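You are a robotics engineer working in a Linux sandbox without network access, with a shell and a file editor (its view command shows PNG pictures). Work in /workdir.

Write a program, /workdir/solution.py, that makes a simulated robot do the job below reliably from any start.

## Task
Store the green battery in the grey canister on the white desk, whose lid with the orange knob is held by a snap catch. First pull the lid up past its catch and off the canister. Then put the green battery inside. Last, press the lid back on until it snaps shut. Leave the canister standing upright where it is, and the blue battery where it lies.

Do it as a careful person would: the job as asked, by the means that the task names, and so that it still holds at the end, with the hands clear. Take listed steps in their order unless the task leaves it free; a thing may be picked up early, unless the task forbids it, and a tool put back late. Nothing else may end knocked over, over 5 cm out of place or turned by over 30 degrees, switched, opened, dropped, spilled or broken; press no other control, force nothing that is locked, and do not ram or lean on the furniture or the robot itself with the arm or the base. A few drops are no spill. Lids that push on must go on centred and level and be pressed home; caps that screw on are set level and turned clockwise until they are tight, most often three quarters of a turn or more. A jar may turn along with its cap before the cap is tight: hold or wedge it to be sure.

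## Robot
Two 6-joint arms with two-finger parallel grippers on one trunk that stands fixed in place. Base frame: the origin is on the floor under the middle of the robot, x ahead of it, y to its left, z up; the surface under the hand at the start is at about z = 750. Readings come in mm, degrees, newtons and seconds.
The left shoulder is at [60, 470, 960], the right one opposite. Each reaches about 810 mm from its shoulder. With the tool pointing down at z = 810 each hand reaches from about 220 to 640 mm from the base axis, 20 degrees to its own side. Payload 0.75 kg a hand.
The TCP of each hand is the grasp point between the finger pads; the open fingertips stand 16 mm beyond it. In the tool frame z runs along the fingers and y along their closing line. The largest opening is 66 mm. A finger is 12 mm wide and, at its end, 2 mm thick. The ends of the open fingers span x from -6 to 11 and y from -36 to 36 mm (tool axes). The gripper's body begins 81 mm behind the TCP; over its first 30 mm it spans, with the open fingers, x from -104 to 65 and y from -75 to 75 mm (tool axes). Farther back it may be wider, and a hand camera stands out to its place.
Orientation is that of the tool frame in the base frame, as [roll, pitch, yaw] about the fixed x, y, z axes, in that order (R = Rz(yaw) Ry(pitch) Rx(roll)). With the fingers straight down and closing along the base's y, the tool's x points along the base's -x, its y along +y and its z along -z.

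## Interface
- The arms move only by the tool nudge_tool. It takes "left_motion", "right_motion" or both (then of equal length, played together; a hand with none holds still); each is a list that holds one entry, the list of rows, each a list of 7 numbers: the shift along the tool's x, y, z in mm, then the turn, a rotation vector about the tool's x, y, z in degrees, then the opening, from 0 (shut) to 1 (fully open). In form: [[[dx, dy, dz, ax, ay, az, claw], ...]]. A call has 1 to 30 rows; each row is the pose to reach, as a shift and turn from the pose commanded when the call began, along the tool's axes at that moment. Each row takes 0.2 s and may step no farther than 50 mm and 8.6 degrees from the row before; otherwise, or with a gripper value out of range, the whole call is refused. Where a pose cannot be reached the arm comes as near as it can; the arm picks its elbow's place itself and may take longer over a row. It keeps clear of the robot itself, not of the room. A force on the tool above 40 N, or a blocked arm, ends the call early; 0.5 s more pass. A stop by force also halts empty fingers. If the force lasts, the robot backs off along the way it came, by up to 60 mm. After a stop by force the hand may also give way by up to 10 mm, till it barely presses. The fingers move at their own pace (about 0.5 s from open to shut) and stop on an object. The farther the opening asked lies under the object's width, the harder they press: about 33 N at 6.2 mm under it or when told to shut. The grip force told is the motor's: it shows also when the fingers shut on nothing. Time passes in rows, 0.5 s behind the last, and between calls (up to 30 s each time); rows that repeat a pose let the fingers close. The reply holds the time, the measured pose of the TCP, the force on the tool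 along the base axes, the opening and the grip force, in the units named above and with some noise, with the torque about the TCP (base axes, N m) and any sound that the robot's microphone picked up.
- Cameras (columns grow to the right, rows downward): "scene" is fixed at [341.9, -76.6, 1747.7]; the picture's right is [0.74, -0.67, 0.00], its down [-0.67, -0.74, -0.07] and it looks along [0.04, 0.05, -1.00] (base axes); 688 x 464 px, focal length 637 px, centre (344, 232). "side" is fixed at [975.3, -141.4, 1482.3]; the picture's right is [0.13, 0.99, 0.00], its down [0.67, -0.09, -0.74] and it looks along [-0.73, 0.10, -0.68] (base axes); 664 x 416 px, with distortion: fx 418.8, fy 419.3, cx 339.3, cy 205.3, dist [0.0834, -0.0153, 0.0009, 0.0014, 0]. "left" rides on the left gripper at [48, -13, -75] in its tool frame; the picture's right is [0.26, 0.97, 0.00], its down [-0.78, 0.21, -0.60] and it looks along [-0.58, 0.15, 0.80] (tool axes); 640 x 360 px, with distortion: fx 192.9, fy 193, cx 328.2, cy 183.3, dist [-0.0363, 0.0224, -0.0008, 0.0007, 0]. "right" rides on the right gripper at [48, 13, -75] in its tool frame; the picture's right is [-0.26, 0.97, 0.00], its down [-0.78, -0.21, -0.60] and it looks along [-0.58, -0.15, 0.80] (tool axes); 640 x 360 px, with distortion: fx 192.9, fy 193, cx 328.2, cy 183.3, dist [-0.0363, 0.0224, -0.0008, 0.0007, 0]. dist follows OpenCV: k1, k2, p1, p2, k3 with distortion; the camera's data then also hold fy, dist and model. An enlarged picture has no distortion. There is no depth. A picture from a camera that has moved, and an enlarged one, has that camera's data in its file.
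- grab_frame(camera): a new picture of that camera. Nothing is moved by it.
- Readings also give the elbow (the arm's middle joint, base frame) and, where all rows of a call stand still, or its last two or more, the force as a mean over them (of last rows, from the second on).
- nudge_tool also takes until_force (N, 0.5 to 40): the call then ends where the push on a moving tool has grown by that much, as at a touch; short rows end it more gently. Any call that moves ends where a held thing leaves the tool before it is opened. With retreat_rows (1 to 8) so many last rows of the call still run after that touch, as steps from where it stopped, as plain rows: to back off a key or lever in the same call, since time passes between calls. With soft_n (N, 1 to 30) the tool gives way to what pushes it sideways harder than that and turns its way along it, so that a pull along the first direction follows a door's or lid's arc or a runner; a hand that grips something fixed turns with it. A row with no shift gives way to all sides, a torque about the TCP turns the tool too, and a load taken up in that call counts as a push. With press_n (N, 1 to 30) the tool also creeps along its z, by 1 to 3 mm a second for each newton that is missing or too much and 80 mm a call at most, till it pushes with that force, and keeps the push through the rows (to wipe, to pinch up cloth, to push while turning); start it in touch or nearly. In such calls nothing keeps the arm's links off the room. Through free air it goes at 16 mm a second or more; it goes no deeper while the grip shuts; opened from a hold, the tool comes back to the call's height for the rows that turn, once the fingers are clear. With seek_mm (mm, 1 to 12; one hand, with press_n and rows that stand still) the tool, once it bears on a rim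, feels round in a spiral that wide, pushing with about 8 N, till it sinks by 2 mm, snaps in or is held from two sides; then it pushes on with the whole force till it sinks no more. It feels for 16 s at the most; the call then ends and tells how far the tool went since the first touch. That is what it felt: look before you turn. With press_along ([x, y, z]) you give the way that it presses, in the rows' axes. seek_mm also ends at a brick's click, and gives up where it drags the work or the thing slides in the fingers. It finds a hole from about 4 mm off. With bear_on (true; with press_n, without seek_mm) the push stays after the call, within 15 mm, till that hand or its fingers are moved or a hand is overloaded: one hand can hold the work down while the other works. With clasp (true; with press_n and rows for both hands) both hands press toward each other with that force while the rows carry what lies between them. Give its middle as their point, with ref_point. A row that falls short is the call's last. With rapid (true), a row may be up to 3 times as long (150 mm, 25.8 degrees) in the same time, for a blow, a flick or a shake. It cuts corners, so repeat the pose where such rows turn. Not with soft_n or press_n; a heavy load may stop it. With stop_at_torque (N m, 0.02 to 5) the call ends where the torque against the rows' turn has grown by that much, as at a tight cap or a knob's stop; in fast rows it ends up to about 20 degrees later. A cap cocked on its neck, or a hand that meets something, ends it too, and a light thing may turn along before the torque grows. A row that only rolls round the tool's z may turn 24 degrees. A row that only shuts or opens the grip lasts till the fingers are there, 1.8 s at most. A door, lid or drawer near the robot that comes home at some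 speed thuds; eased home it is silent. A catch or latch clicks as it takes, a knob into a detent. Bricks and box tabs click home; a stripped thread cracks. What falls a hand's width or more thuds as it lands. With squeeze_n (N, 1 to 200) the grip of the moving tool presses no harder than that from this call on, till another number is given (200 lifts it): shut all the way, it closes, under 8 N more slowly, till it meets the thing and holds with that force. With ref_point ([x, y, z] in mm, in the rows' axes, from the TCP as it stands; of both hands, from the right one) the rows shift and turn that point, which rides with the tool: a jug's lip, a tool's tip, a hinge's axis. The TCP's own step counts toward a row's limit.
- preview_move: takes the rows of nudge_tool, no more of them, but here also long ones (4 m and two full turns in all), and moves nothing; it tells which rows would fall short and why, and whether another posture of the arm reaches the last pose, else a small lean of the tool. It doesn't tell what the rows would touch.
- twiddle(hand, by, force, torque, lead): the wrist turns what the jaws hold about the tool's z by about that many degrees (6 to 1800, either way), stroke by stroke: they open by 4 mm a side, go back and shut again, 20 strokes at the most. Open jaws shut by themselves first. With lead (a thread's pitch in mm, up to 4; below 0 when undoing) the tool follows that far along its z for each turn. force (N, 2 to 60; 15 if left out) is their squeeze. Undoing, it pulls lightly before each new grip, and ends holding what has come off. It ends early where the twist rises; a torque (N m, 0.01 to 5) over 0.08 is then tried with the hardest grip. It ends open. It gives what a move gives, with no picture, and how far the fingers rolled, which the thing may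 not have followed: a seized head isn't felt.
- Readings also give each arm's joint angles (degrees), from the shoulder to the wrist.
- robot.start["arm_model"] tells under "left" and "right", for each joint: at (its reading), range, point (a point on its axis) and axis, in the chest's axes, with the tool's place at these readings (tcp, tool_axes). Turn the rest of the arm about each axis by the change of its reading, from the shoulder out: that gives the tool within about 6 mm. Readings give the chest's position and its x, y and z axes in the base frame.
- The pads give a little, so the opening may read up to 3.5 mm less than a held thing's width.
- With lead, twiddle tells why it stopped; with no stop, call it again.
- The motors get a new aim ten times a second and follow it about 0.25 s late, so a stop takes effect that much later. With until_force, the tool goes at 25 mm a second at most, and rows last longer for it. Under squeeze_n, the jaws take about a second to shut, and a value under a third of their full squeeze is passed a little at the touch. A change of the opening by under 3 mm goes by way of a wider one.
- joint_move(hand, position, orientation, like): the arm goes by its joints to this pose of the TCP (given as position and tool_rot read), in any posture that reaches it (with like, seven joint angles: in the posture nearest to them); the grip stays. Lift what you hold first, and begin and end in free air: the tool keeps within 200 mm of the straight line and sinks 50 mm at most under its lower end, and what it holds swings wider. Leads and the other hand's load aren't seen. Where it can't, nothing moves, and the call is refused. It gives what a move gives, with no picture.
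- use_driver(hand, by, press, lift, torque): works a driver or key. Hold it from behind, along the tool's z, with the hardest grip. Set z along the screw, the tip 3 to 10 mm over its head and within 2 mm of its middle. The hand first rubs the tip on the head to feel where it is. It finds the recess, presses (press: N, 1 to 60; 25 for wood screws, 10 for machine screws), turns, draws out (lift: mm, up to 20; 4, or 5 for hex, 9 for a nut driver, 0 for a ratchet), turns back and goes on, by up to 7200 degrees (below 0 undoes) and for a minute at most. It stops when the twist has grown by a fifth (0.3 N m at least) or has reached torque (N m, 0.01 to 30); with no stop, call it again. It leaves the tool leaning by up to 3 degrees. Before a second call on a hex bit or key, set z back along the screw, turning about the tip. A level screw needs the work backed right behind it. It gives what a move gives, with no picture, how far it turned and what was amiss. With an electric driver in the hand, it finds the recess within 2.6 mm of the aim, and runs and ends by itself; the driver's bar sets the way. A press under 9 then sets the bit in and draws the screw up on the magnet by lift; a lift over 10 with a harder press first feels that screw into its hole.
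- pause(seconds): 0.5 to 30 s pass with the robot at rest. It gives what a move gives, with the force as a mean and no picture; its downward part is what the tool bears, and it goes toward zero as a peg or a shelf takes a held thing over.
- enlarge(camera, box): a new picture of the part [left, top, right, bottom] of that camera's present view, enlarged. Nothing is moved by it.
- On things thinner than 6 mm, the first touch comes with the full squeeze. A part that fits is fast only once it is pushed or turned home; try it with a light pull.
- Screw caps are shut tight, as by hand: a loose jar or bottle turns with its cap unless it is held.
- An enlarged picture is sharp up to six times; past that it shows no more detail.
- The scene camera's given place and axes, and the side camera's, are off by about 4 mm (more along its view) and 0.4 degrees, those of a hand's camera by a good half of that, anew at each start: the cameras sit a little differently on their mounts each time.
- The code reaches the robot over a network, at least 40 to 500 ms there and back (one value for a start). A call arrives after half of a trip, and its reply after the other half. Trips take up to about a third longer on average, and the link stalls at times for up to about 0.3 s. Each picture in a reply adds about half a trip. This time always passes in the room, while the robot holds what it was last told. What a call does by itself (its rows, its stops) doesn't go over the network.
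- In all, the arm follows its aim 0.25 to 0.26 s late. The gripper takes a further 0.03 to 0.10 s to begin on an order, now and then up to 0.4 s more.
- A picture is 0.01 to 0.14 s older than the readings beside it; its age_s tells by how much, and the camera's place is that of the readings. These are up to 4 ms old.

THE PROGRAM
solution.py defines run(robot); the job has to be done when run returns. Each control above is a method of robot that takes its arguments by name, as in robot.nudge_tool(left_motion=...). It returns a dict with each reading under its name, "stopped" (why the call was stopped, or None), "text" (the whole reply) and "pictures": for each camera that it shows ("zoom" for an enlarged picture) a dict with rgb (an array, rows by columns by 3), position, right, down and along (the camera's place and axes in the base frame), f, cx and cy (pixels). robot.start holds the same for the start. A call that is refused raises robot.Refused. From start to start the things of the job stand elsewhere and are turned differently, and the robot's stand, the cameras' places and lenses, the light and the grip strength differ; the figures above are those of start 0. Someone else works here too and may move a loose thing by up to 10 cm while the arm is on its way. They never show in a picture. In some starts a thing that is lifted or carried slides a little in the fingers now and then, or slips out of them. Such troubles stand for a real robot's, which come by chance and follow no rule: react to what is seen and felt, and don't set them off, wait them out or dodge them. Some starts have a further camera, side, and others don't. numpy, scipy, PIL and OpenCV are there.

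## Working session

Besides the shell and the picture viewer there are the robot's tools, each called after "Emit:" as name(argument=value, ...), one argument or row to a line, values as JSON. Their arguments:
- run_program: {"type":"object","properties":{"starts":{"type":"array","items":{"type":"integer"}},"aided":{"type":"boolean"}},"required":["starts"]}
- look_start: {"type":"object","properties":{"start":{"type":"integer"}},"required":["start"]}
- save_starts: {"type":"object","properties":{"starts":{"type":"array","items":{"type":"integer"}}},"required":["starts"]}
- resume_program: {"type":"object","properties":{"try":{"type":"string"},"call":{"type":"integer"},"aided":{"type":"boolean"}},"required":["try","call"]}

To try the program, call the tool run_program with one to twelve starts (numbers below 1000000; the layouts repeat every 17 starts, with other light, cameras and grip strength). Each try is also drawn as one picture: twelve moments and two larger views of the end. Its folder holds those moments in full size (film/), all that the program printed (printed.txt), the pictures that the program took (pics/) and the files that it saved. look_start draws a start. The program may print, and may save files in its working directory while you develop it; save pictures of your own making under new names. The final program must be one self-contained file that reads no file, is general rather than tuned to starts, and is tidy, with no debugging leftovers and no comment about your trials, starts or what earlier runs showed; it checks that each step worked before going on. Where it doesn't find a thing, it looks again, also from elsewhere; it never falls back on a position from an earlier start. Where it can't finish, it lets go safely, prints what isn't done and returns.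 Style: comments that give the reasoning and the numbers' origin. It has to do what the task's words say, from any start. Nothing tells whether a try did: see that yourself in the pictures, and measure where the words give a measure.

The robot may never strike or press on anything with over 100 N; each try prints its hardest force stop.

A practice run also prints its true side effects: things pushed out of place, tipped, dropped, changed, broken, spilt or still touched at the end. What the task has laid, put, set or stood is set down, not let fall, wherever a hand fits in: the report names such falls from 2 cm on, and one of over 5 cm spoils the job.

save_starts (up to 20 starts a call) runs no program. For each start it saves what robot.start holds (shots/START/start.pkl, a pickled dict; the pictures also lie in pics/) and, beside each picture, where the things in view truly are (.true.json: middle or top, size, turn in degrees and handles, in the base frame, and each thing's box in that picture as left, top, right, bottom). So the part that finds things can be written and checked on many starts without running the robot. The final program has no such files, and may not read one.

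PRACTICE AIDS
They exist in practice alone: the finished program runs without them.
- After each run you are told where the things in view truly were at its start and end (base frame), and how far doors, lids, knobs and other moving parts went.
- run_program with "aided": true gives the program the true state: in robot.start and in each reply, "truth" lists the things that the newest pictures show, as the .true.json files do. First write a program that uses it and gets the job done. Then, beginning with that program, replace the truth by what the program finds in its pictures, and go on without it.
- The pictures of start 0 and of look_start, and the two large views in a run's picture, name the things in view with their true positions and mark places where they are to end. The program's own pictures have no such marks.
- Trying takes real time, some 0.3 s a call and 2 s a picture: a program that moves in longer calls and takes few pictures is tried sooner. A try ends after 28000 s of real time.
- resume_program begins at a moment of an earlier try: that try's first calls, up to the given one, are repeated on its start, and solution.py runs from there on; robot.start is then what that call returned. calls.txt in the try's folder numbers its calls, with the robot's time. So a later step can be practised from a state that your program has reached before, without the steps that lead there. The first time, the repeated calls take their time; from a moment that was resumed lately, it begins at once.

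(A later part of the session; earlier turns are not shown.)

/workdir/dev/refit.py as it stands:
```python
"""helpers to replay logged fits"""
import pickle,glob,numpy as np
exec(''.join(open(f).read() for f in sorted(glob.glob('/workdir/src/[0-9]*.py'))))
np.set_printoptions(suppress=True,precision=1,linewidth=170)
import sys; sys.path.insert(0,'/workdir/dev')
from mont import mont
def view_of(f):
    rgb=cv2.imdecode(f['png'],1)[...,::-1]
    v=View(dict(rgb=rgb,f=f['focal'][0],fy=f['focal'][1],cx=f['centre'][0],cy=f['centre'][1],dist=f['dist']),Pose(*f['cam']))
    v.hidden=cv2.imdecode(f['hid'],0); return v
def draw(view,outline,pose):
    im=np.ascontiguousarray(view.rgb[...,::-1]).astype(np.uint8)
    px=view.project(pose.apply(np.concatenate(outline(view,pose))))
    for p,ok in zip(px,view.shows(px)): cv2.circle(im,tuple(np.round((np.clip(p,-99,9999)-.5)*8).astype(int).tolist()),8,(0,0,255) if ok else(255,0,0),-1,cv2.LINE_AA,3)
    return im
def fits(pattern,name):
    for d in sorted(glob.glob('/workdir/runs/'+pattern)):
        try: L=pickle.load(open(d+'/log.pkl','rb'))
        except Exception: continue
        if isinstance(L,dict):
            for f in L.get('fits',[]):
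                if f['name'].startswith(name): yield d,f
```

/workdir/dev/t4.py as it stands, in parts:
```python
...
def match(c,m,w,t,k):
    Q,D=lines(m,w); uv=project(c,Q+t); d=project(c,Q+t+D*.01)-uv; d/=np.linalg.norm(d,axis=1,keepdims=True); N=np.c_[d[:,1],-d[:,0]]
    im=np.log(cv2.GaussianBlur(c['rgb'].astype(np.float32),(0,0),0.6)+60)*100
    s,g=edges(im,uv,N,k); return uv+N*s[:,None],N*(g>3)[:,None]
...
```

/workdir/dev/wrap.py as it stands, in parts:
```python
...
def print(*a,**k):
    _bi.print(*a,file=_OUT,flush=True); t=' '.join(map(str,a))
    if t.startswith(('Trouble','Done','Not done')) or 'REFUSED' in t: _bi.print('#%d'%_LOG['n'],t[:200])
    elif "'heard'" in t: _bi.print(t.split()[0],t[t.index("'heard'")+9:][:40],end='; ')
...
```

```bash
cd /workdir && cp -r src src_v5 && cat src/1_vision.py
```

```text
# ---------------------------------------------------------------- pictures

def camera_pose(picture):
    axes = np.column_stack([picture[k] for k in ("right", "down", "along")])
    return Pose(picture["position"], Rotation.from_matrix(axes).as_matrix())      # the given axes are rounded


class View:
    """A picture together with its camera; `pose` overrides the camera's given place."""

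    def __init__(self, picture, pose=None):
        self.rgb = picture["rgb"].astype(np.float32)
        self.pose = pose or camera_pose(picture)
        self.focal = np.array([picture["f"], picture.get("fy", picture["f"])])
        self.centre = np.array([picture["cx"], picture["cy"]])
        self.dist = np.array(picture.get("dist", np.zeros(5)), float)
        self.size = np.array(self.rgb.shape[1::-1])
        self.hidden = np.zeros(self.rgb.shape[:2], np.uint8)

    def project(self, points):
        local = self.pose.inverse().apply(points)
        x, y = (local[..., k] / np.maximum(local[..., 2], 1.0) for k in (0, 1))
        k1, k2, p1, p2, k3 = self.dist
        r2 = np.minimum(x * x + y * y, 5.0)       # the lens model holds only inside the picture
        gain = 1 + r2 * (k1 + r2 * (k2 + r2 * k3))
        bent = [x * gain + 2 * p1 * x * y + p2 * (r2 + 2 * x * x),
                y * gain + 2 * p2 * x * y + p1 * (r2 + 2 * y * y)]
        return np.stack(bent, -1) * self.focal + self.centre

    def rays(self, pixels):
        bent = ((np.asarray(pixels, float) - self.centre) / self.focal).reshape(-1, 1, 2)
        flat = cv2.undistortPoints(bent, np.eye(3), self.dist).reshape(-1, 2)
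        return unit(np.c_[flat, np.ones(len(flat))] @ self.pose.R.T)

    def on_level(self, pixels, z):
        rays = self.rays(pixels)
        return self.pose.p + rays * ((z - self.pose.p[2]) / np.minimum(rays[:, 2:], -1e-3))

    def shows(self, pixels):
        inside = np.all((pixels > 2) & (pixels < self.size - 2), axis=-1)
        index = np.clip(pixels, 0, self.size - 1).astype(int)
        return inside & (self.hidden[index[..., 1], index[..., 0]] == 0)

    def hide(self, points, all_but=False):
        """Leave out what the convex body with these corners covers, or all but that."""
        hull = cv2.convexHull(np.clip(self.project(points), -2e4, 2e4).astype(np.int32))
        self.hidden |= cv2.fillConvexPoly(np.zeros_like(self.hidden), hull, 1) != all_but

    def box_round(self, points):
        """A box for `enlarge` that holds these points, at most the six times that stay sharp."""
        pixels = np.clip(self.project(points), 0, self.size)
        low, high = pixels.min(0), pixels.max(0)
        half = np.clip(((high - low) / self.size).max(), 1 / 6, 1) * self.size / 2
        middle = np.clip((low + high) / 2, half, self.size - half)
        return [int(round(v)) for v in (*(middle - half), *(middle + half))]

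    def grid(self, plane, span, cell):
        """Points of a square round the pose `plane`, across its axis, and their pixels."""
        steps = np.arange(-span, span + cell / 2, cell)
        x, y = np.meshgrid(steps, steps)
        points = plane.apply(np.stack([x, y, 0 * x], -1))
        return points, self.project(points)

    def tint(self, colour):
        """How orange, green or blue each pixel is, with the light's cast taken out."""
        smooth = cv2.GaussianBlur(self.rgb, (0, 0), 0.7)
        some = smooth[::4, ::4].reshape(-1, 3)
        white = np.median(some[some.sum(1) >= np.median(some.sum(1))], axis=0) + 1
        r, g, b = np.moveaxis(smooth * white.mean() / white, -1, 0)
        excess = {"orange": np.minimum(r - b, 3 * (r - g)) / 2,
                  "green": g - np.maximum(r, b), "blue": b - np.maximum(r, g)}[colour]
        return excess / (r + g + b + 40)          # the 40 keeps the grain of dark parts out

    def blobs(self, colour, faint=0.055):
        """Pixels of each clear patch of that colour, out to where it gets `faint`, the largest first.

        Glints and lettering part a patch, so pieces within its own width of it belong to it.
        """
        tint = self.tint(colour)
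        mask = cv2.morphologyEx((tint > faint).astype(np.uint8), cv2.MORPH_CLOSE, np.ones((5, 5), np.uint8))
        count, labels = cv2.connectedComponents(mask)
        clear = np.bincount(labels[tint > 0.055], minlength=count)
        pieces = [np.argwhere(labels == k)[:, ::-1] + 0.5 for k in range(1, count) if clear[k] >= 12]
        groups = []
        for piece in sorted(pieces, key=len, reverse=True):
            near = [group for group in groups if length(group[0] - piece.mean(0)).min() < np.sqrt(len(group[0]))]
            if near:
                near[0].append(piece)
            else:
                groups.append([piece])
        return [np.vstack(group) for group in groups]


class Camera:
    def __init__(self, robot, name):
        self.robot, self.name = robot, name
        self.first = robot.start["pictures"][name]

    def shoot(self, points, pose=None):
        """The whole picture, or one enlarged round these points as seen from `pose`."""
        if points is None:
            return self.robot.grab_frame(camera=self.name)["pictures"][self.name]
        box = View(self.first, pose).box_round(points)
        return self.robot.enlarge(camera=self.name, box=box)["pictures"]["zoom"]

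    def look(self, points=None):
        return View(self.shoot(points))


def sample(image, pixels):
    x, y = ((pixels[..., k] - 0.5).astype(np.float32) for k in (0, 1))
    return cv2.remap(image, x, y, cv2.INTER_LINEAR, borderMode=cv2.BORDER_REPLICATE)


def lathe(profile, count=96):
    """Points on the circles (radius, height) of a round body."""
    angle = np.linspace(0, 2 * np.pi, count, endpoint=False)
    return np.concatenate([np.c_[r * np.cos(angle), r * np.sin(angle), np.full(count, z)] for r, z in profile])


def ball(middle, radius):
    return middle + radius * lathe([(0, -1), (0.7, -0.7), (1, 0), (0.7, 0.7), (0, 1)], 12)


# An outline is a function of a view and of the thing's pose.  It gives the
# curves that show as edges from there, as points in the thing's own frame.

def silhouette(view, pose, points, count):
    pixels = view.project(pose.apply(points))
    hull = cv2.convexHull(pixels.astype(np.float32), returnPoints=False).ravel()
    hull = np.r_[hull, hull[0]]
    along = np.r_[0, np.cumsum(length(np.diff(pixels[hull], axis=0)))]
    even = np.linspace(0, along[-1], count, endpoint=False)
    return np.column_stack([np.interp(even, along, points[hull, k]) for k in range(3)])


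def lid_outline(view, pose):
    return [silhouette(view, pose, lathe(LID_PROFILE), 140), silhouette(view, pose, lathe(KNOB_PROFILE), 50)]


def dish_outline(view, pose):
    return [silhouette(view, pose, lathe(LID_PROFILE), 100), lathe([(DISH_RADIUS, 0.0)], 100)]


def rim_outline(view, pose):
    return [lathe([(RIM_RADIUS, 0.0)], 160)]


def sleeve_ends(view, pose):
    """The arcs at which a battery's sleeve ends, short of its sides, where the gloss drowns its colour."""
    eye = pose.inverse().apply(view.pose.p)
    half = np.arccos(min(CELL_RADIUS / max(length(eye[:2]), 1e-6), 0.99))
    angle = np.arctan2(eye[1], eye[0]) + 0.85 * np.linspace(-half, half, 14)
    arc = CELL_RADIUS * np.c_[np.cos(angle), np.sin(angle), 0 * angle]
    return [arc + UP * end for end in SLEEVE]


def cell_outline(view, pose):
    body = lathe([(CELL_RADIUS, -CELL_LENGTH / 2), (CELL_RADIUS, CELL_LENGTH / 2)], 48)
    return [silhouette(view, pose, body, 100)] + sleeve_ends(view, pose)


def finger_section(side, opening, back, margin=0.0):
    """Corners of a finger's cross-section, `back` mm from its tip.

    The fingers are wedges; the slopes are read off their outline in pictures.
    """
    xs = (TIP_X[0] - 0.36 * back - margin, TIP_X[1] + 0.22 * back + margin)
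    ys = (opening / 2 + 0.10 * back - margin, opening / 2 + 1.8 + 0.45 * back + margin)
    return np.array([[x, side * y, TIP_Z - back] for x in xs for y in ys])


def fingers_outline(view, pose):
    curves = []
    for side in (-1, 1):
        tip, near, far = (finger_section(side, OPEN, back) for back in (0, 1, 32))
        curves += [np.linspace(near[k], far[k], 14) for k in (0, 3)]
        curves.append(np.linspace(tip[0], tip[2], 12)[1:-1])
    return curves


def fit_outline(view, outline, guess, shift, tilt):
    """Move `guess` until the outline lies on edges of the picture.

    `shift` (mm) and `tilt` (degrees) say how far off the guess may be.  Returns
    the pose and the share of the visible outline that has an edge under it.
    Glints and shadows make edges too, so the first rounds let random handfuls
    of edges vote for a pose; the later ones refine it on the nearest edges.
    """
    image = 100 * np.log(cv2.GaussianBlur(view.rgb, (0, 0), 0.7) + 60)   # contrast, not brightness
    spread = np.r_[np.full(3, shift), np.full(2, tilt)]
    random = np.random.default_rng(0)
    pose, share = guess, 0.0

    def moved(step):
        step = step * spread
        return Pose(pose.p + step[:3], pose.R @ turn([*step[3:], 0]))

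    for scope in (2.0, 0.7, 0, 0, 0):
        curves = outline(view, pose)
        points = np.concatenate(curves)
        pixels = view.project(pose.apply(points))
        along = unit(np.concatenate([np.gradient(view.project(pose.apply(c)), axis=0) for c in curves]))
        seen = view.shows(pixels)
        if seen.sum() < 20:
            return pose, 0.0
        points, pixels, along = points[seen], pixels[seen], along[seen]
        across = along[:, ::-1] * [1, -1]
        slope = np.column_stack([np.sum((view.project(moved(0.01 * e).apply(points)) - pixels) * across, 1) / 0.01
                                 for e in np.eye(5)])

        # Edge strength across the outline, every quarter pixel, averaged a little along it.
        reach = int(np.clip(scope * np.median(length(slope)), 5, 70))
        offsets = np.arange(-4 * reach, 4 * reach + 1) / 4
        line = pixels[:, None] + across[:, None] * offsets[:, None]
        profile = np.mean([sample(image, line + k * along[:, None]) for k in (-1.5, 0, 1.5)], axis=0)
        strength = 4 * length(ndimage.gaussian_filter1d(profile, 2.5, axis=1, order=1))
        edge = (strength == ndimage.maximum_filter1d(strength, 13, axis=1)) & (strength > 1.5) & view.shows(line)
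        edge[:, [0, -1]] = False
        weight = edge * strength / (strength + 4)     # a very strong edge counts no more than a clear one
        if edge.sum() < 10:
            return pose, 0.0

        if scope:
            rows, columns = np.nonzero(edge)
            odds = weight[rows, columns] ** 3
            pick = random.choice(len(rows), (3000, 5), p=odds / odds.sum())
            a, b = slope[rows[pick]], offsets[columns[pick]]
            a[::2, 3:] = 0                            # handfuls of three hit more often
            at = a.transpose(0, 2, 1)
            steps = np.linalg.solve(at @ a + 0.3 * np.eye(5), at @ b[..., None])[..., 0]
            steps[0] = 0
            reward = ndimage.grey_dilation(weight, structure=-(np.arange(-10, 11)[None] / 10.0) ** 2)
            reward[:, [0, -1]] = 0
            index = np.clip(np.round(4 * (steps @ slope.T + reach)), 0, len(offsets) - 1).astype(int)
            votes = reward[np.arange(len(points)), index].mean(1) - 0.004 * np.sum(steps ** 2, 1)
            step = steps[votes.argmax()]
        else:
            step = np.zeros(5)

        for tolerance in (2.0, 1.0, 0.5):
            gap = np.abs(offsets - (slope @ step)[:, None])
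            pull = weight / (1 + (gap / tolerance) ** 2) ** 2
            best = pull.argmax(1)
            weighted = slope * pull.max(1)[:, None]
            step = np.linalg.solve(weighted.T @ slope + np.eye(5), weighted.T @ offsets[best])
        share = float(np.mean((edge & (gap < 1.0)).any(1)))
        pose = moved(step)
    return pose, share


def find_ring(view, guess, radius, span, cell=1.0):
    """The circle of that radius, give or take two cells, that shows best in the plane of `guess`, within `span`.

    Returns its pose and how clearly it shows, from 0 to 1.
    """
    points, pixels = view.grid(guess, span + radius + 5, cell)
    grey = sample(100 * np.log(cv2.GaussianBlur(view.rgb.mean(2), (0, 0), 1.0) + 60), pixels)
    down, right = np.gradient(grey)
    # Squaring the gradient drops its sign: the ring may be lighter or darker than what is behind it.
    edges = (right + 1j * down) ** 2 * view.shows(pixels)
    edges /= np.abs(edges) + 2.0
    steps = np.arange(-int(radius / cell) - 5, int(radius / cell) + 6)
    spoke = steps[None] + 1j * steps[:, None]
    ring = np.exp(-((np.abs(spoke) - radius / cell) / 2.0) ** 2 - 2j * np.angle(spoke))
    score = fftconvolve(edges, ring / np.abs(ring).sum(), mode="same").real
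    score[length(points - guess.p) > span] = -np.inf
    return Pose(points[np.unravel_index(score.argmax(), score.shape)], guess.R), score.max()


def find_patches(view, colour, z, long, wide):
    """Middle and direction of each patch of that colour that, at height z, looks that long and wide."""
    found = []
    for pixels in view.blobs(colour):
        points = view.on_level(pixels, z)
        sight = view.on_level(pixels.mean(0), z)[0] - view.pose.p
        spread = np.linalg.eigvalsh(np.cov(view.rays(pixels).T))[1:]
        size = length(sight) * np.sqrt(12 * np.maximum(spread, 0))    # the sides of a rectangle that spreads so
        if long[0] < size[1] < long[1] and wide[0] < size[0] < wide[1] and sight[2] < -20:
            smear = sight[:2] / sight[2] * size[0] / 4    # its thickness draws it out along a slanting sight
            axes = np.linalg.eigh(np.cov(points[:, :2].T) - np.outer(smear, smear))[1]
            found.append((view.pose.p + sight, np.r_[axes[:, 1], 0]))
    return found


def find_knobs(view, heights):
    """Where the lid would lie at each of these heights, for each orange patch of its knob's size."""
    return [Pose(p - UP * KNOB_Z)
            for z in heights for p, _ in find_patches(view, "orange", z + KNOB_Z, (12, 36), (8, 28))]


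def shows_cell_inside(view, rim):
    """Whether the green battery shows in the canister: by its sleeve or, standing on end, as a small disc."""
    patches = find_patches(view, "green", FLOOR_Z + CELL_RADIUS, (12, 56), (4, 24))
    if any(length((place - rim)[:2]) < RIM_RADIUS for place, _ in patches):
        return True
    view.hide(rim + lathe([(RIM_RADIUS - 3, 0)]), all_but=True)
    end = Pose(at_height(rim, FLOOR_Z + CELL_LENGTH))
    _, clarity = find_ring(view, end, CELL_RADIUS, RIM_RADIUS - CELL_RADIUS, 0.5)
    return clarity > 0.48                         # the disc gives about 0.6, grain and the floor's edge under 0.4


# Each of these gives the thing's pose, or None where the view does not show it.

def best_fit(view, outline, guesses, shift, tilt, least=0.55):
    """Chance edges cover less than half of an outline, hence the `least` share."""
    fits = [fit_outline(view, outline, guess, shift, tilt) for guess in guesses]
    pose, share = max(fits, key=lambda fit: fit[1], default=(None, 0))
    return pose if share > least else None


def find_lid(view, heights, shift, tilt):
    """The lid, found by its knob, with its lower edge near one of these heights."""
    return best_fit(view, lid_outline, find_knobs(view, heights), shift, tilt)


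def find_dish(view, near):
    """The lid lying hollow side up: level on its knob, or tilted by 31 degrees onto its shoulder.

    Its oval edge fits two tilts.  The true one has the crease inside it where the shade is deepest.
    """
    def merit(fit):
        dish, share = fit
        crease, eye = lathe([(DISH_RADIUS - 2, DISH_DEPTH)]), dish.inverse().apply(view.pose.p)
        pixels = view.project(dish.apply(crease))
        over_edge = length(crease + (eye - crease) * DISH_DEPTH / (DISH_DEPTH - eye[2])) < DISH_RADIUS - 2
        light = sample(view.rgb, pixels[None])[0, over_edge & view.shows(pixels)]
        return share / (light.mean() + 1) ** 2 if light.size else 0.0

    rests = [about_y(180)] + [about_z(yaw) @ about_y(180 - 31) for yaw in range(0, 360, 30)]
    guesses = [find_ring(view, Pose(near, R), DISH_RADIUS, 35, 2.0)[0] for R in rests]
    fits = [fit_outline(view, dish_outline, guess, 6.0, 6.0) for guess in guesses]
    return max([fit for fit in fits if fit[1] > 0.65], key=merit, default=(None, 0))[0]


def find_rim(view, near, span, tilt):
    """The canister's rim.  The shadow inside it makes a ring too, so the expected place is tried as well."""
    return best_fit(view, rim_outline, [find_ring(view, Pose(near), RIM_RADIUS, span)[0], Pose(near)], 4.0, tilt)


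def find_cell(view, colour, near):
    """The battery of that colour nearest to `near`, roughly: by its sleeve alone."""
    cells = [Pose(p, swing(UP, axis)) for p, axis in find_patches(view, colour, CELL_Z, (12, 56), (6, 24))]
    return min(cells, key=lambda cell: length(cell.p - near), default=None)


def fit_cell(view, guess, tilt):
    """The green battery, exactly; the guess need only have about its direction, either way round."""
    blobs = view.blobs("green", 0.022)            # its gloss makes part of it pale
    if not blobs:
        return None
    patch = cv2.convexHull(blobs[0].astype(np.float32))

    def sleeve(cell):
        return cv2.convexHull(view.project(cell.apply(np.vstack(sleeve_ends(view, cell)))).astype(np.float32))

    def sight_and_size(hull):
        moments = cv2.moments(hull)
        area = max(moments["m00"], 1.0)
        return view.rays([moments["m10"] / area, moments["m01"] / area])[0], np.sqrt(area)

    def onto_patch(cell, scale):
        """Move it till its sleeve has the patch's middle, and `scale` times its size."""
        sight, size = sight_and_size(patch)
        for _ in range(6):
            own_sight, own_size = sight_and_size(sleeve(cell))
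            away = swing(own_sight, sight) @ (cell.p - view.pose.p)
            cell = Pose(view.pose.p + away * np.clip(own_size / size / scale, 0.9, 1.1), cell.R)
        return cell

    def overlap(cell):
        common = cv2.intersectConvexConvex(sleeve(cell), patch)[0]
        return common / max(cv2.contourArea(sleeve(cell)) + cv2.contourArea(patch) - common, 1.0)

    guesses = [onto_patch(Pose(guess.p, guess.R @ about_y(flip)), scale)
               for flip in (0, 180) for scale in (0.97, 1.02, 1.08)]
    fits = [fit_outline(view, cell_outline, cell, 3.0, tilt) for cell in guesses + [guess]]
    score, cell = max(((share + overlap(cell), cell) for cell, share in fits), key=lambda fit: fit[0])
    return cell if score > 1.25 else None
```

```bash
cd /workdir && cat dev/tr.sh dev/build.sh dev/x_tumble.py dev/mont.py; dev/tr.sh 052_start810014 150 176; cat runs/052_start810014/printed.txt | head -30
```

```text
#!/bin/bash
# condensed trace: run first last
awk -v a=$2 -v b=$3 '{n=substr($1,2)+0; if ($1 !~ /^#/) n=last; last=n; if (n>=a && n<=b) print}' /workdir/runs/$1/trace.txt | sed -E 's/ d \[[^]]*\]//' | grep -v "fit \(cell\|lid\|rim\|fingers\).*share [0-9.]* $" | sed -E 's/fit .*share [0-9.]*//; s/\| lid[^|]*//' | cut -c1-175
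#!/bin/bash
cd /workdir; if [ "$1" = final ]; then cat src/[0-9]*.py > solution.py; else cat src/[0-9]*.py "$@" dev/wrap.py > solution.py; fi; python3 -m py_compile solution.py && python3 -m pyflakes solution.py 2>/dev/null; wc -l solution.py


_check=Job.check_canister
_checks=[0]
def _check2(s,arm):
    _check(s,arm); _checks[0]+=1
    rng=np.random.default_rng(int(s.robot.start['pictures']['scene']['rgb'].sum()))
    if _checks[0]==rng.integers(1,3):
        way=about_z(heading(s.spot-s.room.can)+rng.uniform(-20,20))[:,0]; off=rng.uniform(25,108)
        s.carry_lid(arm,s.room.can+way*off)
        arm.release(40); s.robot.pause(seconds=1)
        raise Trouble('test drop %d at %.0f'%(_checks[0],off))
Job.check_canister=_check2
_back=Job.turn_lid_back
def _back2(s):
    _back(s); _bi.print('#%d turned back'%_LOG['n'],end='; ')
Job.turn_lid_back=_back2
import cv2,sys,numpy as np
def mont(files,out,cols=3,scale=1.0,labels=None):
    ims=[]
    for i,f in enumerate(files):
        im=cv2.imread(f) if isinstance(f,str) else f
        im=cv2.resize(im,None,fx=scale,fy=scale,interpolation=cv2.INTER_AREA if scale<1 else cv2.INTER_CUBIC)
        lab=labels[i] if labels else (f[-30:] if isinstance(f,str) else str(i))
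        cv2.putText(im,lab,(4,14),0,0.45,(0,255,255),1)
        ims.append(im)
    H=max(i.shape[0] for i in ims);W=max(i.shape[1] for i in ims)
    rows=(len(ims)+cols-1)//cols
    M=np.zeros((rows*H,cols*W,3),np.uint8)
    for k,im in enumerate(ims):
        r,c=divmod(k,cols);M[r*H:r*H+im.shape[0],c*W:c*W+im.shape[1]]=im
    cv2.imwrite(out,M)
if __name__=='__main__':
    mont(sys.argv[4:],sys.argv[1],int(sys.argv[2]),float(sys.argv[3]))
#150 t224  can [327, -107, 817] t0 y113 | aa  [321, -114, 761] t15 y58 
#151 nudge_tool {'heard': 'thud'}
#151 grip right (40,) -> 39.7
Trouble: test drop 2 at 100.
#152 t228 >> free_hands
#153 t230 >> put_lid_on
#156 t235  can [327, -107, 817] t0 y113 | aa  [321, -114, 761] t15 y58 
#162 t242 << level [ 326.5 -111.8  886.3] skew [ 6.  -0.8 -0.2]
#164 t245 << level [ 326.1 -111.8  886.3] skew [ 5.9 -0.7 -0.2]
#164 t245 >> take_lid right
#168 t250 << level [ 396.2 -203.4  753.8] skew [ 5.  -2.5 -0.3]
#170 t253 << level [ 394.2 -204.6  753.1] skew [ 5.2 -2.4 -0.3]
#172 nudge_tool {'stopped': 'stopped in row 1 (right hand): the force on the tool passed its limit at 42 N (the readings are from after the stop); the commanded pose is now th
Trouble: the right arm's move ended early: stopped in row 1 (right hand): the force on the tool passed its limit at 42 N (the readings are from after the stop); the commanded 
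#173 t258 >> free_hands
#174 t260 >> put_lid_on
#23 'pop'}; #151 'thud'}; #152 Trouble: test drop 2 at 100.
#173 Trouble: the right arm's move ended early: stopped in row 1 (right hand): the force on the tool passed its limit at 42 N (the readings are from after the stop); the commanded pose is now the measured 
#195 Trouble: the right arm's move ended early: stopped in row 1 (right hand): the force on the tool passed its limit at 43 N (the readings are from after the stop); the commanded pose is now the measured 
#216 Trouble: the right arm's move ended early: stopped in row 1 (right hand): the force on the tool passed its limit at 42 N (the readings are from after the stop); the commanded pose is now the measured 
#237 Trouble: the right arm's move ended early: stopped in row 1 (right hand): the force on the tool passed its limit at 41 N (the readings are from after the stop); the commanded pose is now the measured 
#259 Trouble: the right arm's move ended early: stopped in row 1 (right hand): the force on the tool passed its limit at 50 N (the readings are from after the stop); the commanded pose is now the measured 
#281 Trouble: the right arm's move ended early: stopped in row 1 (right hand): the force on the tool passed its limit at 45 N (the readings are from after the stop); the commanded pose is now the measured 
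#303 Trouble: the right arm's move ended early: stopped in row 1 (right hand): the force on the tool passed its limit at 50 N (the readings are from after the stop); the commanded pose is now the measured 
#305 Not done: the lid is not snapped back on.
```

View /workdir/runs/052_start810014/film.png

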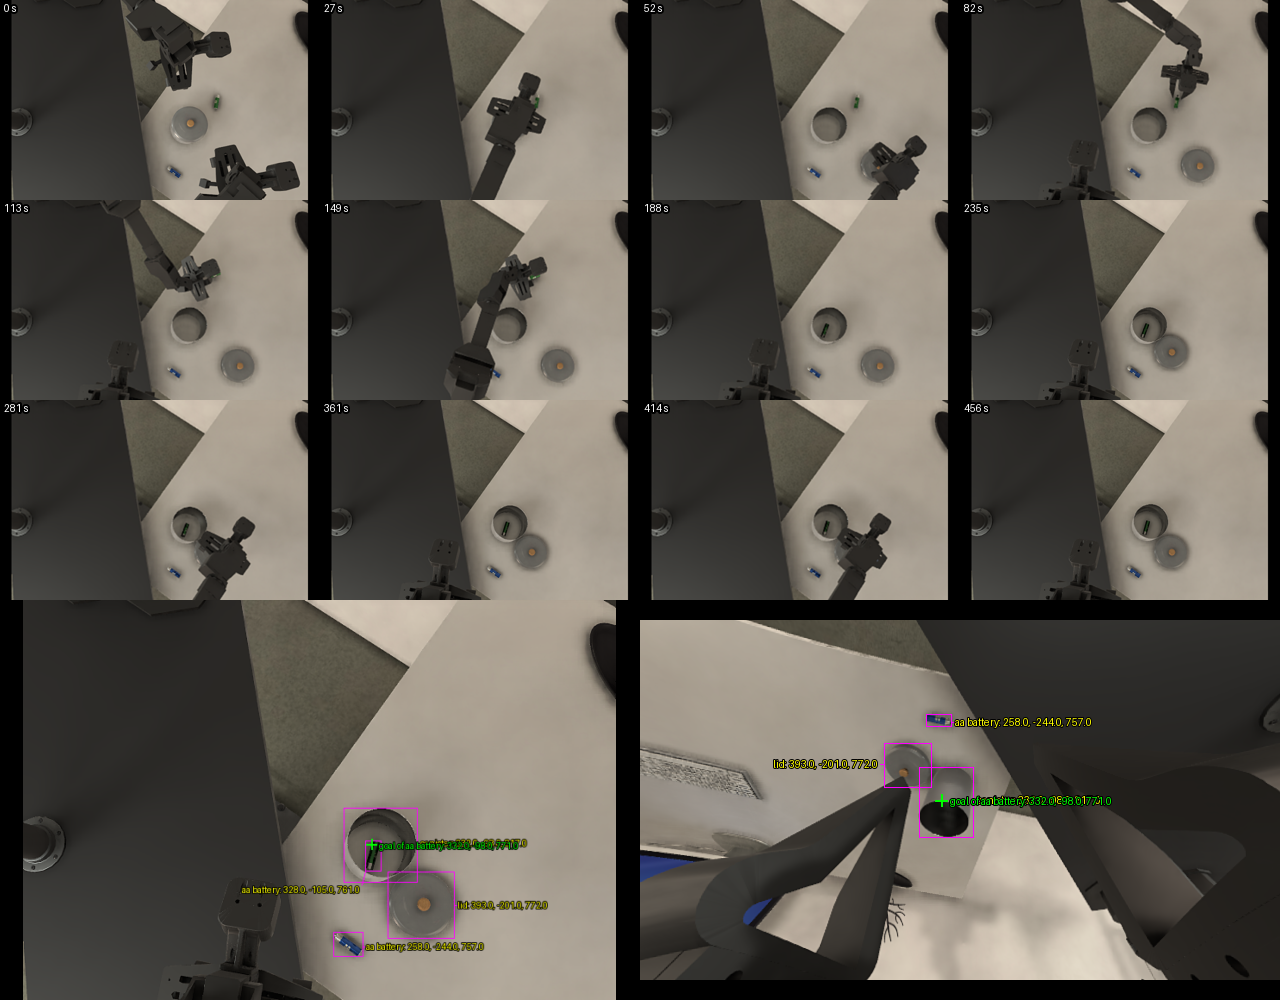

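```bash
cd /workdir && cat dev/wrap.py; cat dev/ed.py; cat dev/mv.py; cat dev/rooms.py | head -60
```

```text
# ======== development wrapper
import pickle as _pk, os as _os
np.set_printoptions(suppress=True,precision=1,linewidth=170)
import builtins as _bi
_OUT=open('trace.txt','w')
def print(*a,**k):
    _bi.print(*a,file=_OUT,flush=True); t=' '.join(map(str,a))
    if t.startswith(('Trouble','Done','Not done')) or 'REFUSED' in t: _bi.print('#%d'%_LOG['n'],t[:200])
    elif "'heard'" in t: _bi.print(t.split()[0],t[t.index("'heard'")+9:][:40],end='; ')
_LOG={'fits':[],'moves':[],'n':0,'truth':None,'t':0}
class _Spy:
    def __init__(s,r): s._r=r; s.start=r.start; s.Refused=r.Refused; _LOG['truth']=r.start.get('truth')
    def __getattr__(s,name):
        def call(**kw):
            _LOG['n']+=1
            try: r=getattr(s._r,name)(**kw)
            except s.Refused as e:
                print('#%d REFUSED'%_LOG['n'],name,e); raise
            if r.get('truth') and r.get('pictures'): _LOG['truth']=r['truth']
            _LOG['t']=r.get('time',_LOG['t'])
            odd={k:v for k,v in r.items() if v and not k.startswith(('left_','right_','chest')) and 'joints allow' not in k and k not in('text','pictures','time','truth','taken','stops so far') and not k.startswith('stopped in')}
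            if odd: print('#%d'%_LOG['n'],name,odd)
            return r
        return call
def _truth():
    return ' | '.join('%s %s t%s y%s'%(o['name'][:3],[int(v) for v in o['centre']],o['tilt'],int(o['yaw'])) for o in (_LOG['truth'] or []) if o['name'][:3] in('can','lid','aa ') and not(o['name'][:2]=='aa' and o['yaw']==-45))
_fit=fit_outline
def fit_outline(view,outline,guess,shift,tilt):
    pose,share=_fit(view,outline,guess,shift,tilt)
    tr=_truth(); print('#%d t%.0f fit %s p'%(_LOG['n'],_LOG['t'],outline.__name__[:-8]),pose.p,'d',pose.p-guess.p,'axis',np.degrees(pose.axis),'share %.2f'%share,tr if tr!=_LOG.get('tr') else ''); _LOG['tr']=tr
    im=np.ascontiguousarray(view.rgb[...,::-1]).astype(np.uint8)
    _LOG['fits'].append(dict(n=_LOG['n'],name=outline.__name__,png=cv2.imencode('.png',im)[1],hid=cv2.imencode('.png',view.hidden)[1],cam=(view.pose.p,view.pose.R),focal=view.focal,centre=view.centre,dist=view.dist,guess=(guess.p,guess.R),pose=(pose.p,pose.R),shift=shift,tilt=tilt,share=share,truth=_LOG['truth']))
    px=view.project(pose.apply(np.concatenate(outline(view,pose))))
    for p,ok in zip(px,view.shows(px)): cv2.circle(im,tuple(np.round((np.clip(p,-99,9999)-.5)*8).astype(int).tolist()),8,(0,0,255) if ok else(255,0,0),-1,cv2.LINE_AA,3)
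    cv2.imwrite('fit_%03d_%02d_%s.jpg'%(_LOG['n'],len(_LOG['fits']),outline.__name__[:3]),im)
    return pose,share
_send=Arm.send
def _send2(s,commands,*a,**k):
    try: return _send(s,commands,*a,**k)
    finally:
        qc=min(s.postures(s.command),key=lambda q:length(q-s.joints))
        _LOG['moves'].append(dict(n=_LOG['n'],t=_LOG['t'],side=s.side,qc=qc,qm=s.joints,aim=s.aim,lead=s.lead.copy(),trim=s.trim.copy(),F=s.force,w=s.opening,p=s.reading.p,pa=s.links(s.aim)[2].p,rows=len(commands)))
Arm.send=_send2
_settle=Arm.settle
def _settle2(s,goal,point,*a,**k):
    n=_LOG['n']; e0=s.pose.apply(point)-goal.apply(point); ok=_settle(s,goal,point,*a,**k)
    print('#%d settle'%_LOG['n'],ok,'rounds',_LOG['n']-n,e0,'->',s.pose.apply(point)-goal.apply(point),turn_vector(s.pose.R@goal.R.T),'q',s.joints.round())
    return ok
Arm.settle=_settle2
_touch=Arm.touch_down
def _touch2(s,goal,*a):
    _touch(s,goal,*a); print('#%d touch'%_LOG['n'],s.pose.p-goal.p,'F',s.force,'lag,Fz',[((m['p']-m['pa'])[2].round(1).item(),m['F'][2].item()) for m in _LOG['moves'][-5:]])
Arm.touch_down=_touch2
_grip=Arm.grip
def _grip2(s,*a,**k):
    _grip(s,*a,**k); print('#%d grip'%_LOG['n'],s.side,a,'->',s.opening)
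Arm.grip=_grip2
def _trace(cls,name,show=None):
    fn=getattr(cls,name)
    def w(s,*a,**k):
        if not show: print('#%d t%.0f >> %s'%(_LOG['n'],_LOG['t'],name),*[getattr(x,'side',x) for x in a if isinstance(x,(Arm,str,np.ndarray))])
        r=fn(s,*a,**k)
        if show: print('#%d t%.0f << %s'%(_LOG['n'],_LOG['t'],name),*show(s,r))
        return r
    setattr(cls,name,w)
for _n in 'take_lid_off store_cell put_lid_on take_lid lay_lid_aside lay_cell_down lower_cell_in free_hands turn_lid_back take_dish close_in'.split(): _trace(Job,_n)
_trace(Job,'choose_grip',lambda s,g:(g.arm.side,round(g.yaw),g.lean,'fall',np.round(s.room.fall(g)),'slant',g.slant,s.room.green.p,g.arm.solve(g.at(s.room.green.p)).round()))
_trace(CellGrip,'depth_of',lambda s,r:(round(r,1),))
_trace(Job,'seat_lid',lambda s,r:(r,s.room.can))
_trace(Job,'press_lid',lambda s,r:(r,))
_trace(Job,'cell_inside',lambda s,r:(r,))
_trace(Arm,'level',lambda s,r:(r.p,'skew',turn_vector(s.skew)))
_trace(Arm,'set_down',lambda s,r:(r.p,))
_desk=Desk.__init__
def _desk2(s,v,h,places):
    _desk(s,v,h,places); px=v.project(s.points)
    im=np.where(v.shows(px)[...,None],sample(v.rgb,px),0.8*sample(h.rgb,h.project(s.points)))[...,::-1].astype(np.uint8).copy(); im[s.room>0,0]//=2
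    cv2.imwrite('desk.png',im[::-1])
Desk.__init__=_desk2
_trace(Room,'lid_spot',lambda s,r:(r[0].side,r[1],lid_lean(r[0],[s.can,r[1]])) if r else (None,))
_run=run
def run(robot):
    try: _run(_Spy(robot))
    except Exception:
        import traceback; _bi.print('CRASH',traceback.format_exc()[-260:])
    finally: _pk.dump(_LOG,open('log.pkl','wb'))
def sub(f,a,b):
    f='/workdir/'+f; s=open(f).read(); assert s.count(a)==1,(f,a,s.count(a)); open(f,'w').write(s.replace(a,b))
def between(f,a,b,new):
    f='/workdir/'+f; s=open(f).read(); assert s.count(a)==1,(a,s.count(a)); i=s.index(a); j=s.index(b,i+1) if b else len(s); open(f,'w').write(s[:i]+new+s[j:])
import pickle,sys,numpy as np
np.set_printoptions(suppress=True,precision=1,linewidth=170)
L=pickle.load(open(f'/workdir/runs/{sys.argv[1]}/log.pkl','rb'))
for m in L['moves']:
    if int(sys.argv[2])<=m['n']<=int(sys.argv[3]): print(m['n'],m['side'][0],m['rows'],'p',m['p'],'p-aim',m['p']-m['pa'],'F',m['F'],'w',m['w'],'trim',m['trim'][:3].round(2),'q',m['qm'].round())
exec(open('dev/refit.py').read())
import time
class R: pass
def room_of(layout):
    s=17+layout%17
    r=R(); r.start=pickle.load(open(glob.glob(f'runs/01[56]_start{s}/parked.pkl')[0],'rb'))
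    arms=[Arm(r,'left',[]),Arm(r,'right',[])]; room=Room(arms)
    v=View(r.start['pictures']['scene']); lid=find_lid(v,[RIM_Z-SKIRT],4,4); c=find_cell(v,'green',lid.p)
    room.lid=Pose(at_height(lid.p,RIM_Z-SKIRT)); room.can=room.lid.p+UP*SKIRT; room.green=c; room.blue=find_cell(v,'blue',room.can)
    near=room.nearer_arm(); near.camera.shoot=lambda *a:r.start['pictures'][near.side]; h=near.look()
    room.desk=Desk(v,h,[room.can,c.p])
    for a in arms: a.aim=a.rest.copy()
    arm,spot=room.lid_spot(room.arms); room.lid=Pose(spot)
    return room
```

```bash
cd /workdir && cat > dev/t37.py <<'E'
import re,glob,numpy as np
rows=[]
for f in sorted(glob.glob('runs/0[45]*/trace.txt')):
    ctx=''
    for l in open(f):
        if '>>' in l: ctx=l.split('>>')[1].strip()
        m=re.match(r'#(\d+) settle (\w+) rounds (\d+) \[([^\]]*)\] -> \[([^\]]*)\]',l)
        if m: rows.append((np.linalg.norm(np.array(m[4].split(),float)),f[5:-10],m[1],m[2],m[3],m[4],m[5],ctx))
rows.sort(reverse=True)
print(len(rows))
for r in rows[:40]: print('%.1f'%r[0],*r[1:])
print(np.percentile([r[0] for r in rows],[50,90,95,99]))
E
python3 dev/t37.py; grep -l REFUSED runs/0[45]*/trace.txt | wc -l; cat dev/refit.py | head -20
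```

```text
626
8.4 044_start464240 131 True 2 0.9 1.8 8.2  0.   0.1 -0.  lay_cell_down left
8.2 044_start472887 85 True 1  1.1  4.2 -6.9 1.1 1.2 0.2 store_cell
6.7 045_start519004 80 True 2 -0.2  2.4  6.3 -0.1  0.  -0.6 lower_cell_in right
6.6 044_start464240 127 True 1 -1.8 -0.3 -6.3  0.1 -0.1 -1.5 lay_cell_down left
6.5 051_start810004 125 True 3  1.2  3.3 -5.5  0.1 -0.4  0.4 close_in left
6.5 051_start810003 132 True 1 2.8 0.4 5.8 -0.3 -0.7  0.2 lay_cell_down left
6.1 045_start519004 118 True 2 0.9 1.  6.  -0.8  0.8 -1.  take_lid right
6.1 052_start810009 121 True 2  0.3  1.2 -6.   0.1  0.  -1.  close_in left
6.0 051_start810007 117 True 2  0.9  0.8 -5.9  0.4 -1.1 -0.8 close_in left
5.8 044_start438417 96 True 1 0.2 2.  5.4 -0.4  0.5  0.3 lay_cell_down left
5.6 045_start465237 98 True 3  0.3 -1.   5.5 -1.  -0.2  0.4 store_cell
5.5 044_start472887 89 True 2  2.9 -1.4  4.5 -0.1  0.3  0.8 store_cell
5.4 051_start810001 121 True 1 1.8 0.9 5.  0.2 0.  0.7 store_cell
5.3 052_start810003 134 False 3 -1.5  2.2  4.6 -0.3 -1.  -3.  lay_cell_down left
5.2 044_start438417 120 True 1 1.6 1.7 4.6  0.3 -0.2 -0.5 lower_cell_in right
5.2 051_start810003 63 True 3  0.3 -0.7  5.1 -0.2 -0.3 -0.1 store_cell
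5.1 045_start465237 93 True 1 -1.1  0.7 -4.9 -0.9  0.  -0.1 store_cell
5.0 051_start810016 53 True 1 1.7 0.3 4.7 -0.7 -0.2 -1.2 store_cell
4.9 052_start810003 60 True 2 -0.2 -1.   4.8  1.4  0.4 -0.1 store_cell
4.9 044_start472887 37 False 3 3.8 2.4 1.9 -2.2  0.1 -0.8 lay_lid_aside right
4.9 043_start300175 126 True 1  0.7 -1.7  4.5  0.4 -0.1  0.3 take_lid left
4.8 042_start300005 38 True 3  2.  -3.4  2.8 -0.8 -0.8  0.5 lay_lid_aside left
4.8 051_start810006 204 True 3  0.4  0.9 -4.7  0.2 -0.7  0.9 close_in left
4.8 051_start810006 299 True 2 -0.8 -2.6 -3.9 1.1 0.4 0.6 close_in right
4.7 045_start531008 61 True 1 -1.3 -0.8 -4.4 -0.6 -0.3  1.2 store_cell
4.6 051_start810003 58 True 1 -0.1  0.6 -4.6 -0.4  0.  -2.1 store_cell
4.6 042_start300107 36 False 3 -1.8 -3.2 -2.8 -1.1  1.9  0.4 lay_lid_aside right
4.6 052_start810015 60 True 1 0.8 0.6 4.5 -0.8 -0.9 -1.6 store_cell
4.5 051_start810004 140 True 3  0.8  2.1 -3.9 -0.3 -0.1  0.2 lay_lid_aside left
4.4 052_start810003 339 True 1 -1.6  3.5 -2.2  0.8 -0.4 -0.2 take_lid left
4.4 052_start810015 37 True 3  3.8 -0.4  2.2 -0.6  0.6  0.3 lay_lid_aside right
4.4 042_start300022 114 True 3 -2.6  1.9 -3.  -1.  -0.9  0.3 take_lid left
4.4 045_start516003 58 False 3 1.3 1.2 4.  -0.3 -1.8 -1.1 store_cell
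4.4 043_start226021 59 True 1  1.6 -1.1  3.9 -0.2  0.2  0.5 store_cell
4.3 044_start432178 19 True 1  0.4 -0.5  4.3  0.7 -0.6  0.4 take_lid left
4.3 045_start528007 88 True 1 1.5 0.8 4.   0.7 -0.   0.7 lay_cell_down left
4.3 042_start300124 110 True 2 -2.9  1.2 -3.   0.1 -0.6 -1.  take_lid left
4.3 052_start810015 212 True 1  0.5 -1.5  4.   0.2 -0.3  0.  take_lid left
4.3 042_start300175 21 False 4  1.5 -1.   3.9 -1.9 -0.1  0.1 take_lid left
4.3 044_start438417 99 True 1 -1.8 -2.3 -3.1 -0.5  1.2  0.5 lay_cell_down left
[1.97610364 3.89356329 4.39429855 6.14328108]
0
"""helpers to replay logged fits"""
import pickle,glob,numpy as np
exec(''.join(open(f).read() for f in sorted(glob.glob('/workdir/src/[0-9]*.py'))))
np.set_printoptions(suppress=True,precision=1,linewidth=170)
import sys; sys.path.insert(0,'/workdir/dev')
from mont import mont
def view_of(f):
    rgb=cv2.imdecode(f['png'],1)[...,::-1]
    v=View(dict(rgb=rgb,f=f['focal'][0],fy=f['focal'][1],cx=f['centre'][0],cy=f['centre'][1],dist=f['dist']),Pose(*f['cam']))
    v.hidden=cv2.imdecode(f['hid'],0); return v
def draw(view,outline,pose):
    im=np.ascontiguousarray(view.rgb[...,::-1]).astype(np.uint8)
    px=view.project(pose.apply(np.concatenate(outline(view,pose))))
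    for p,ok in zip(px,view.shows(px)): cv2.circle(im,tuple(np.round((np.clip(p,-99,9999)-.5)*8).astype(int).tolist()),8,(0,0,255) if ok else(255,0,0),-1,cv2.LINE_AA,3)
    return im
def fits(pattern,name):
    for d in sorted(glob.glob('/workdir/runs/'+pattern)):
        try: L=pickle.load(open(d+'/log.pkl','rb'))
        except Exception: continue
        if isinstance(L,dict):
```

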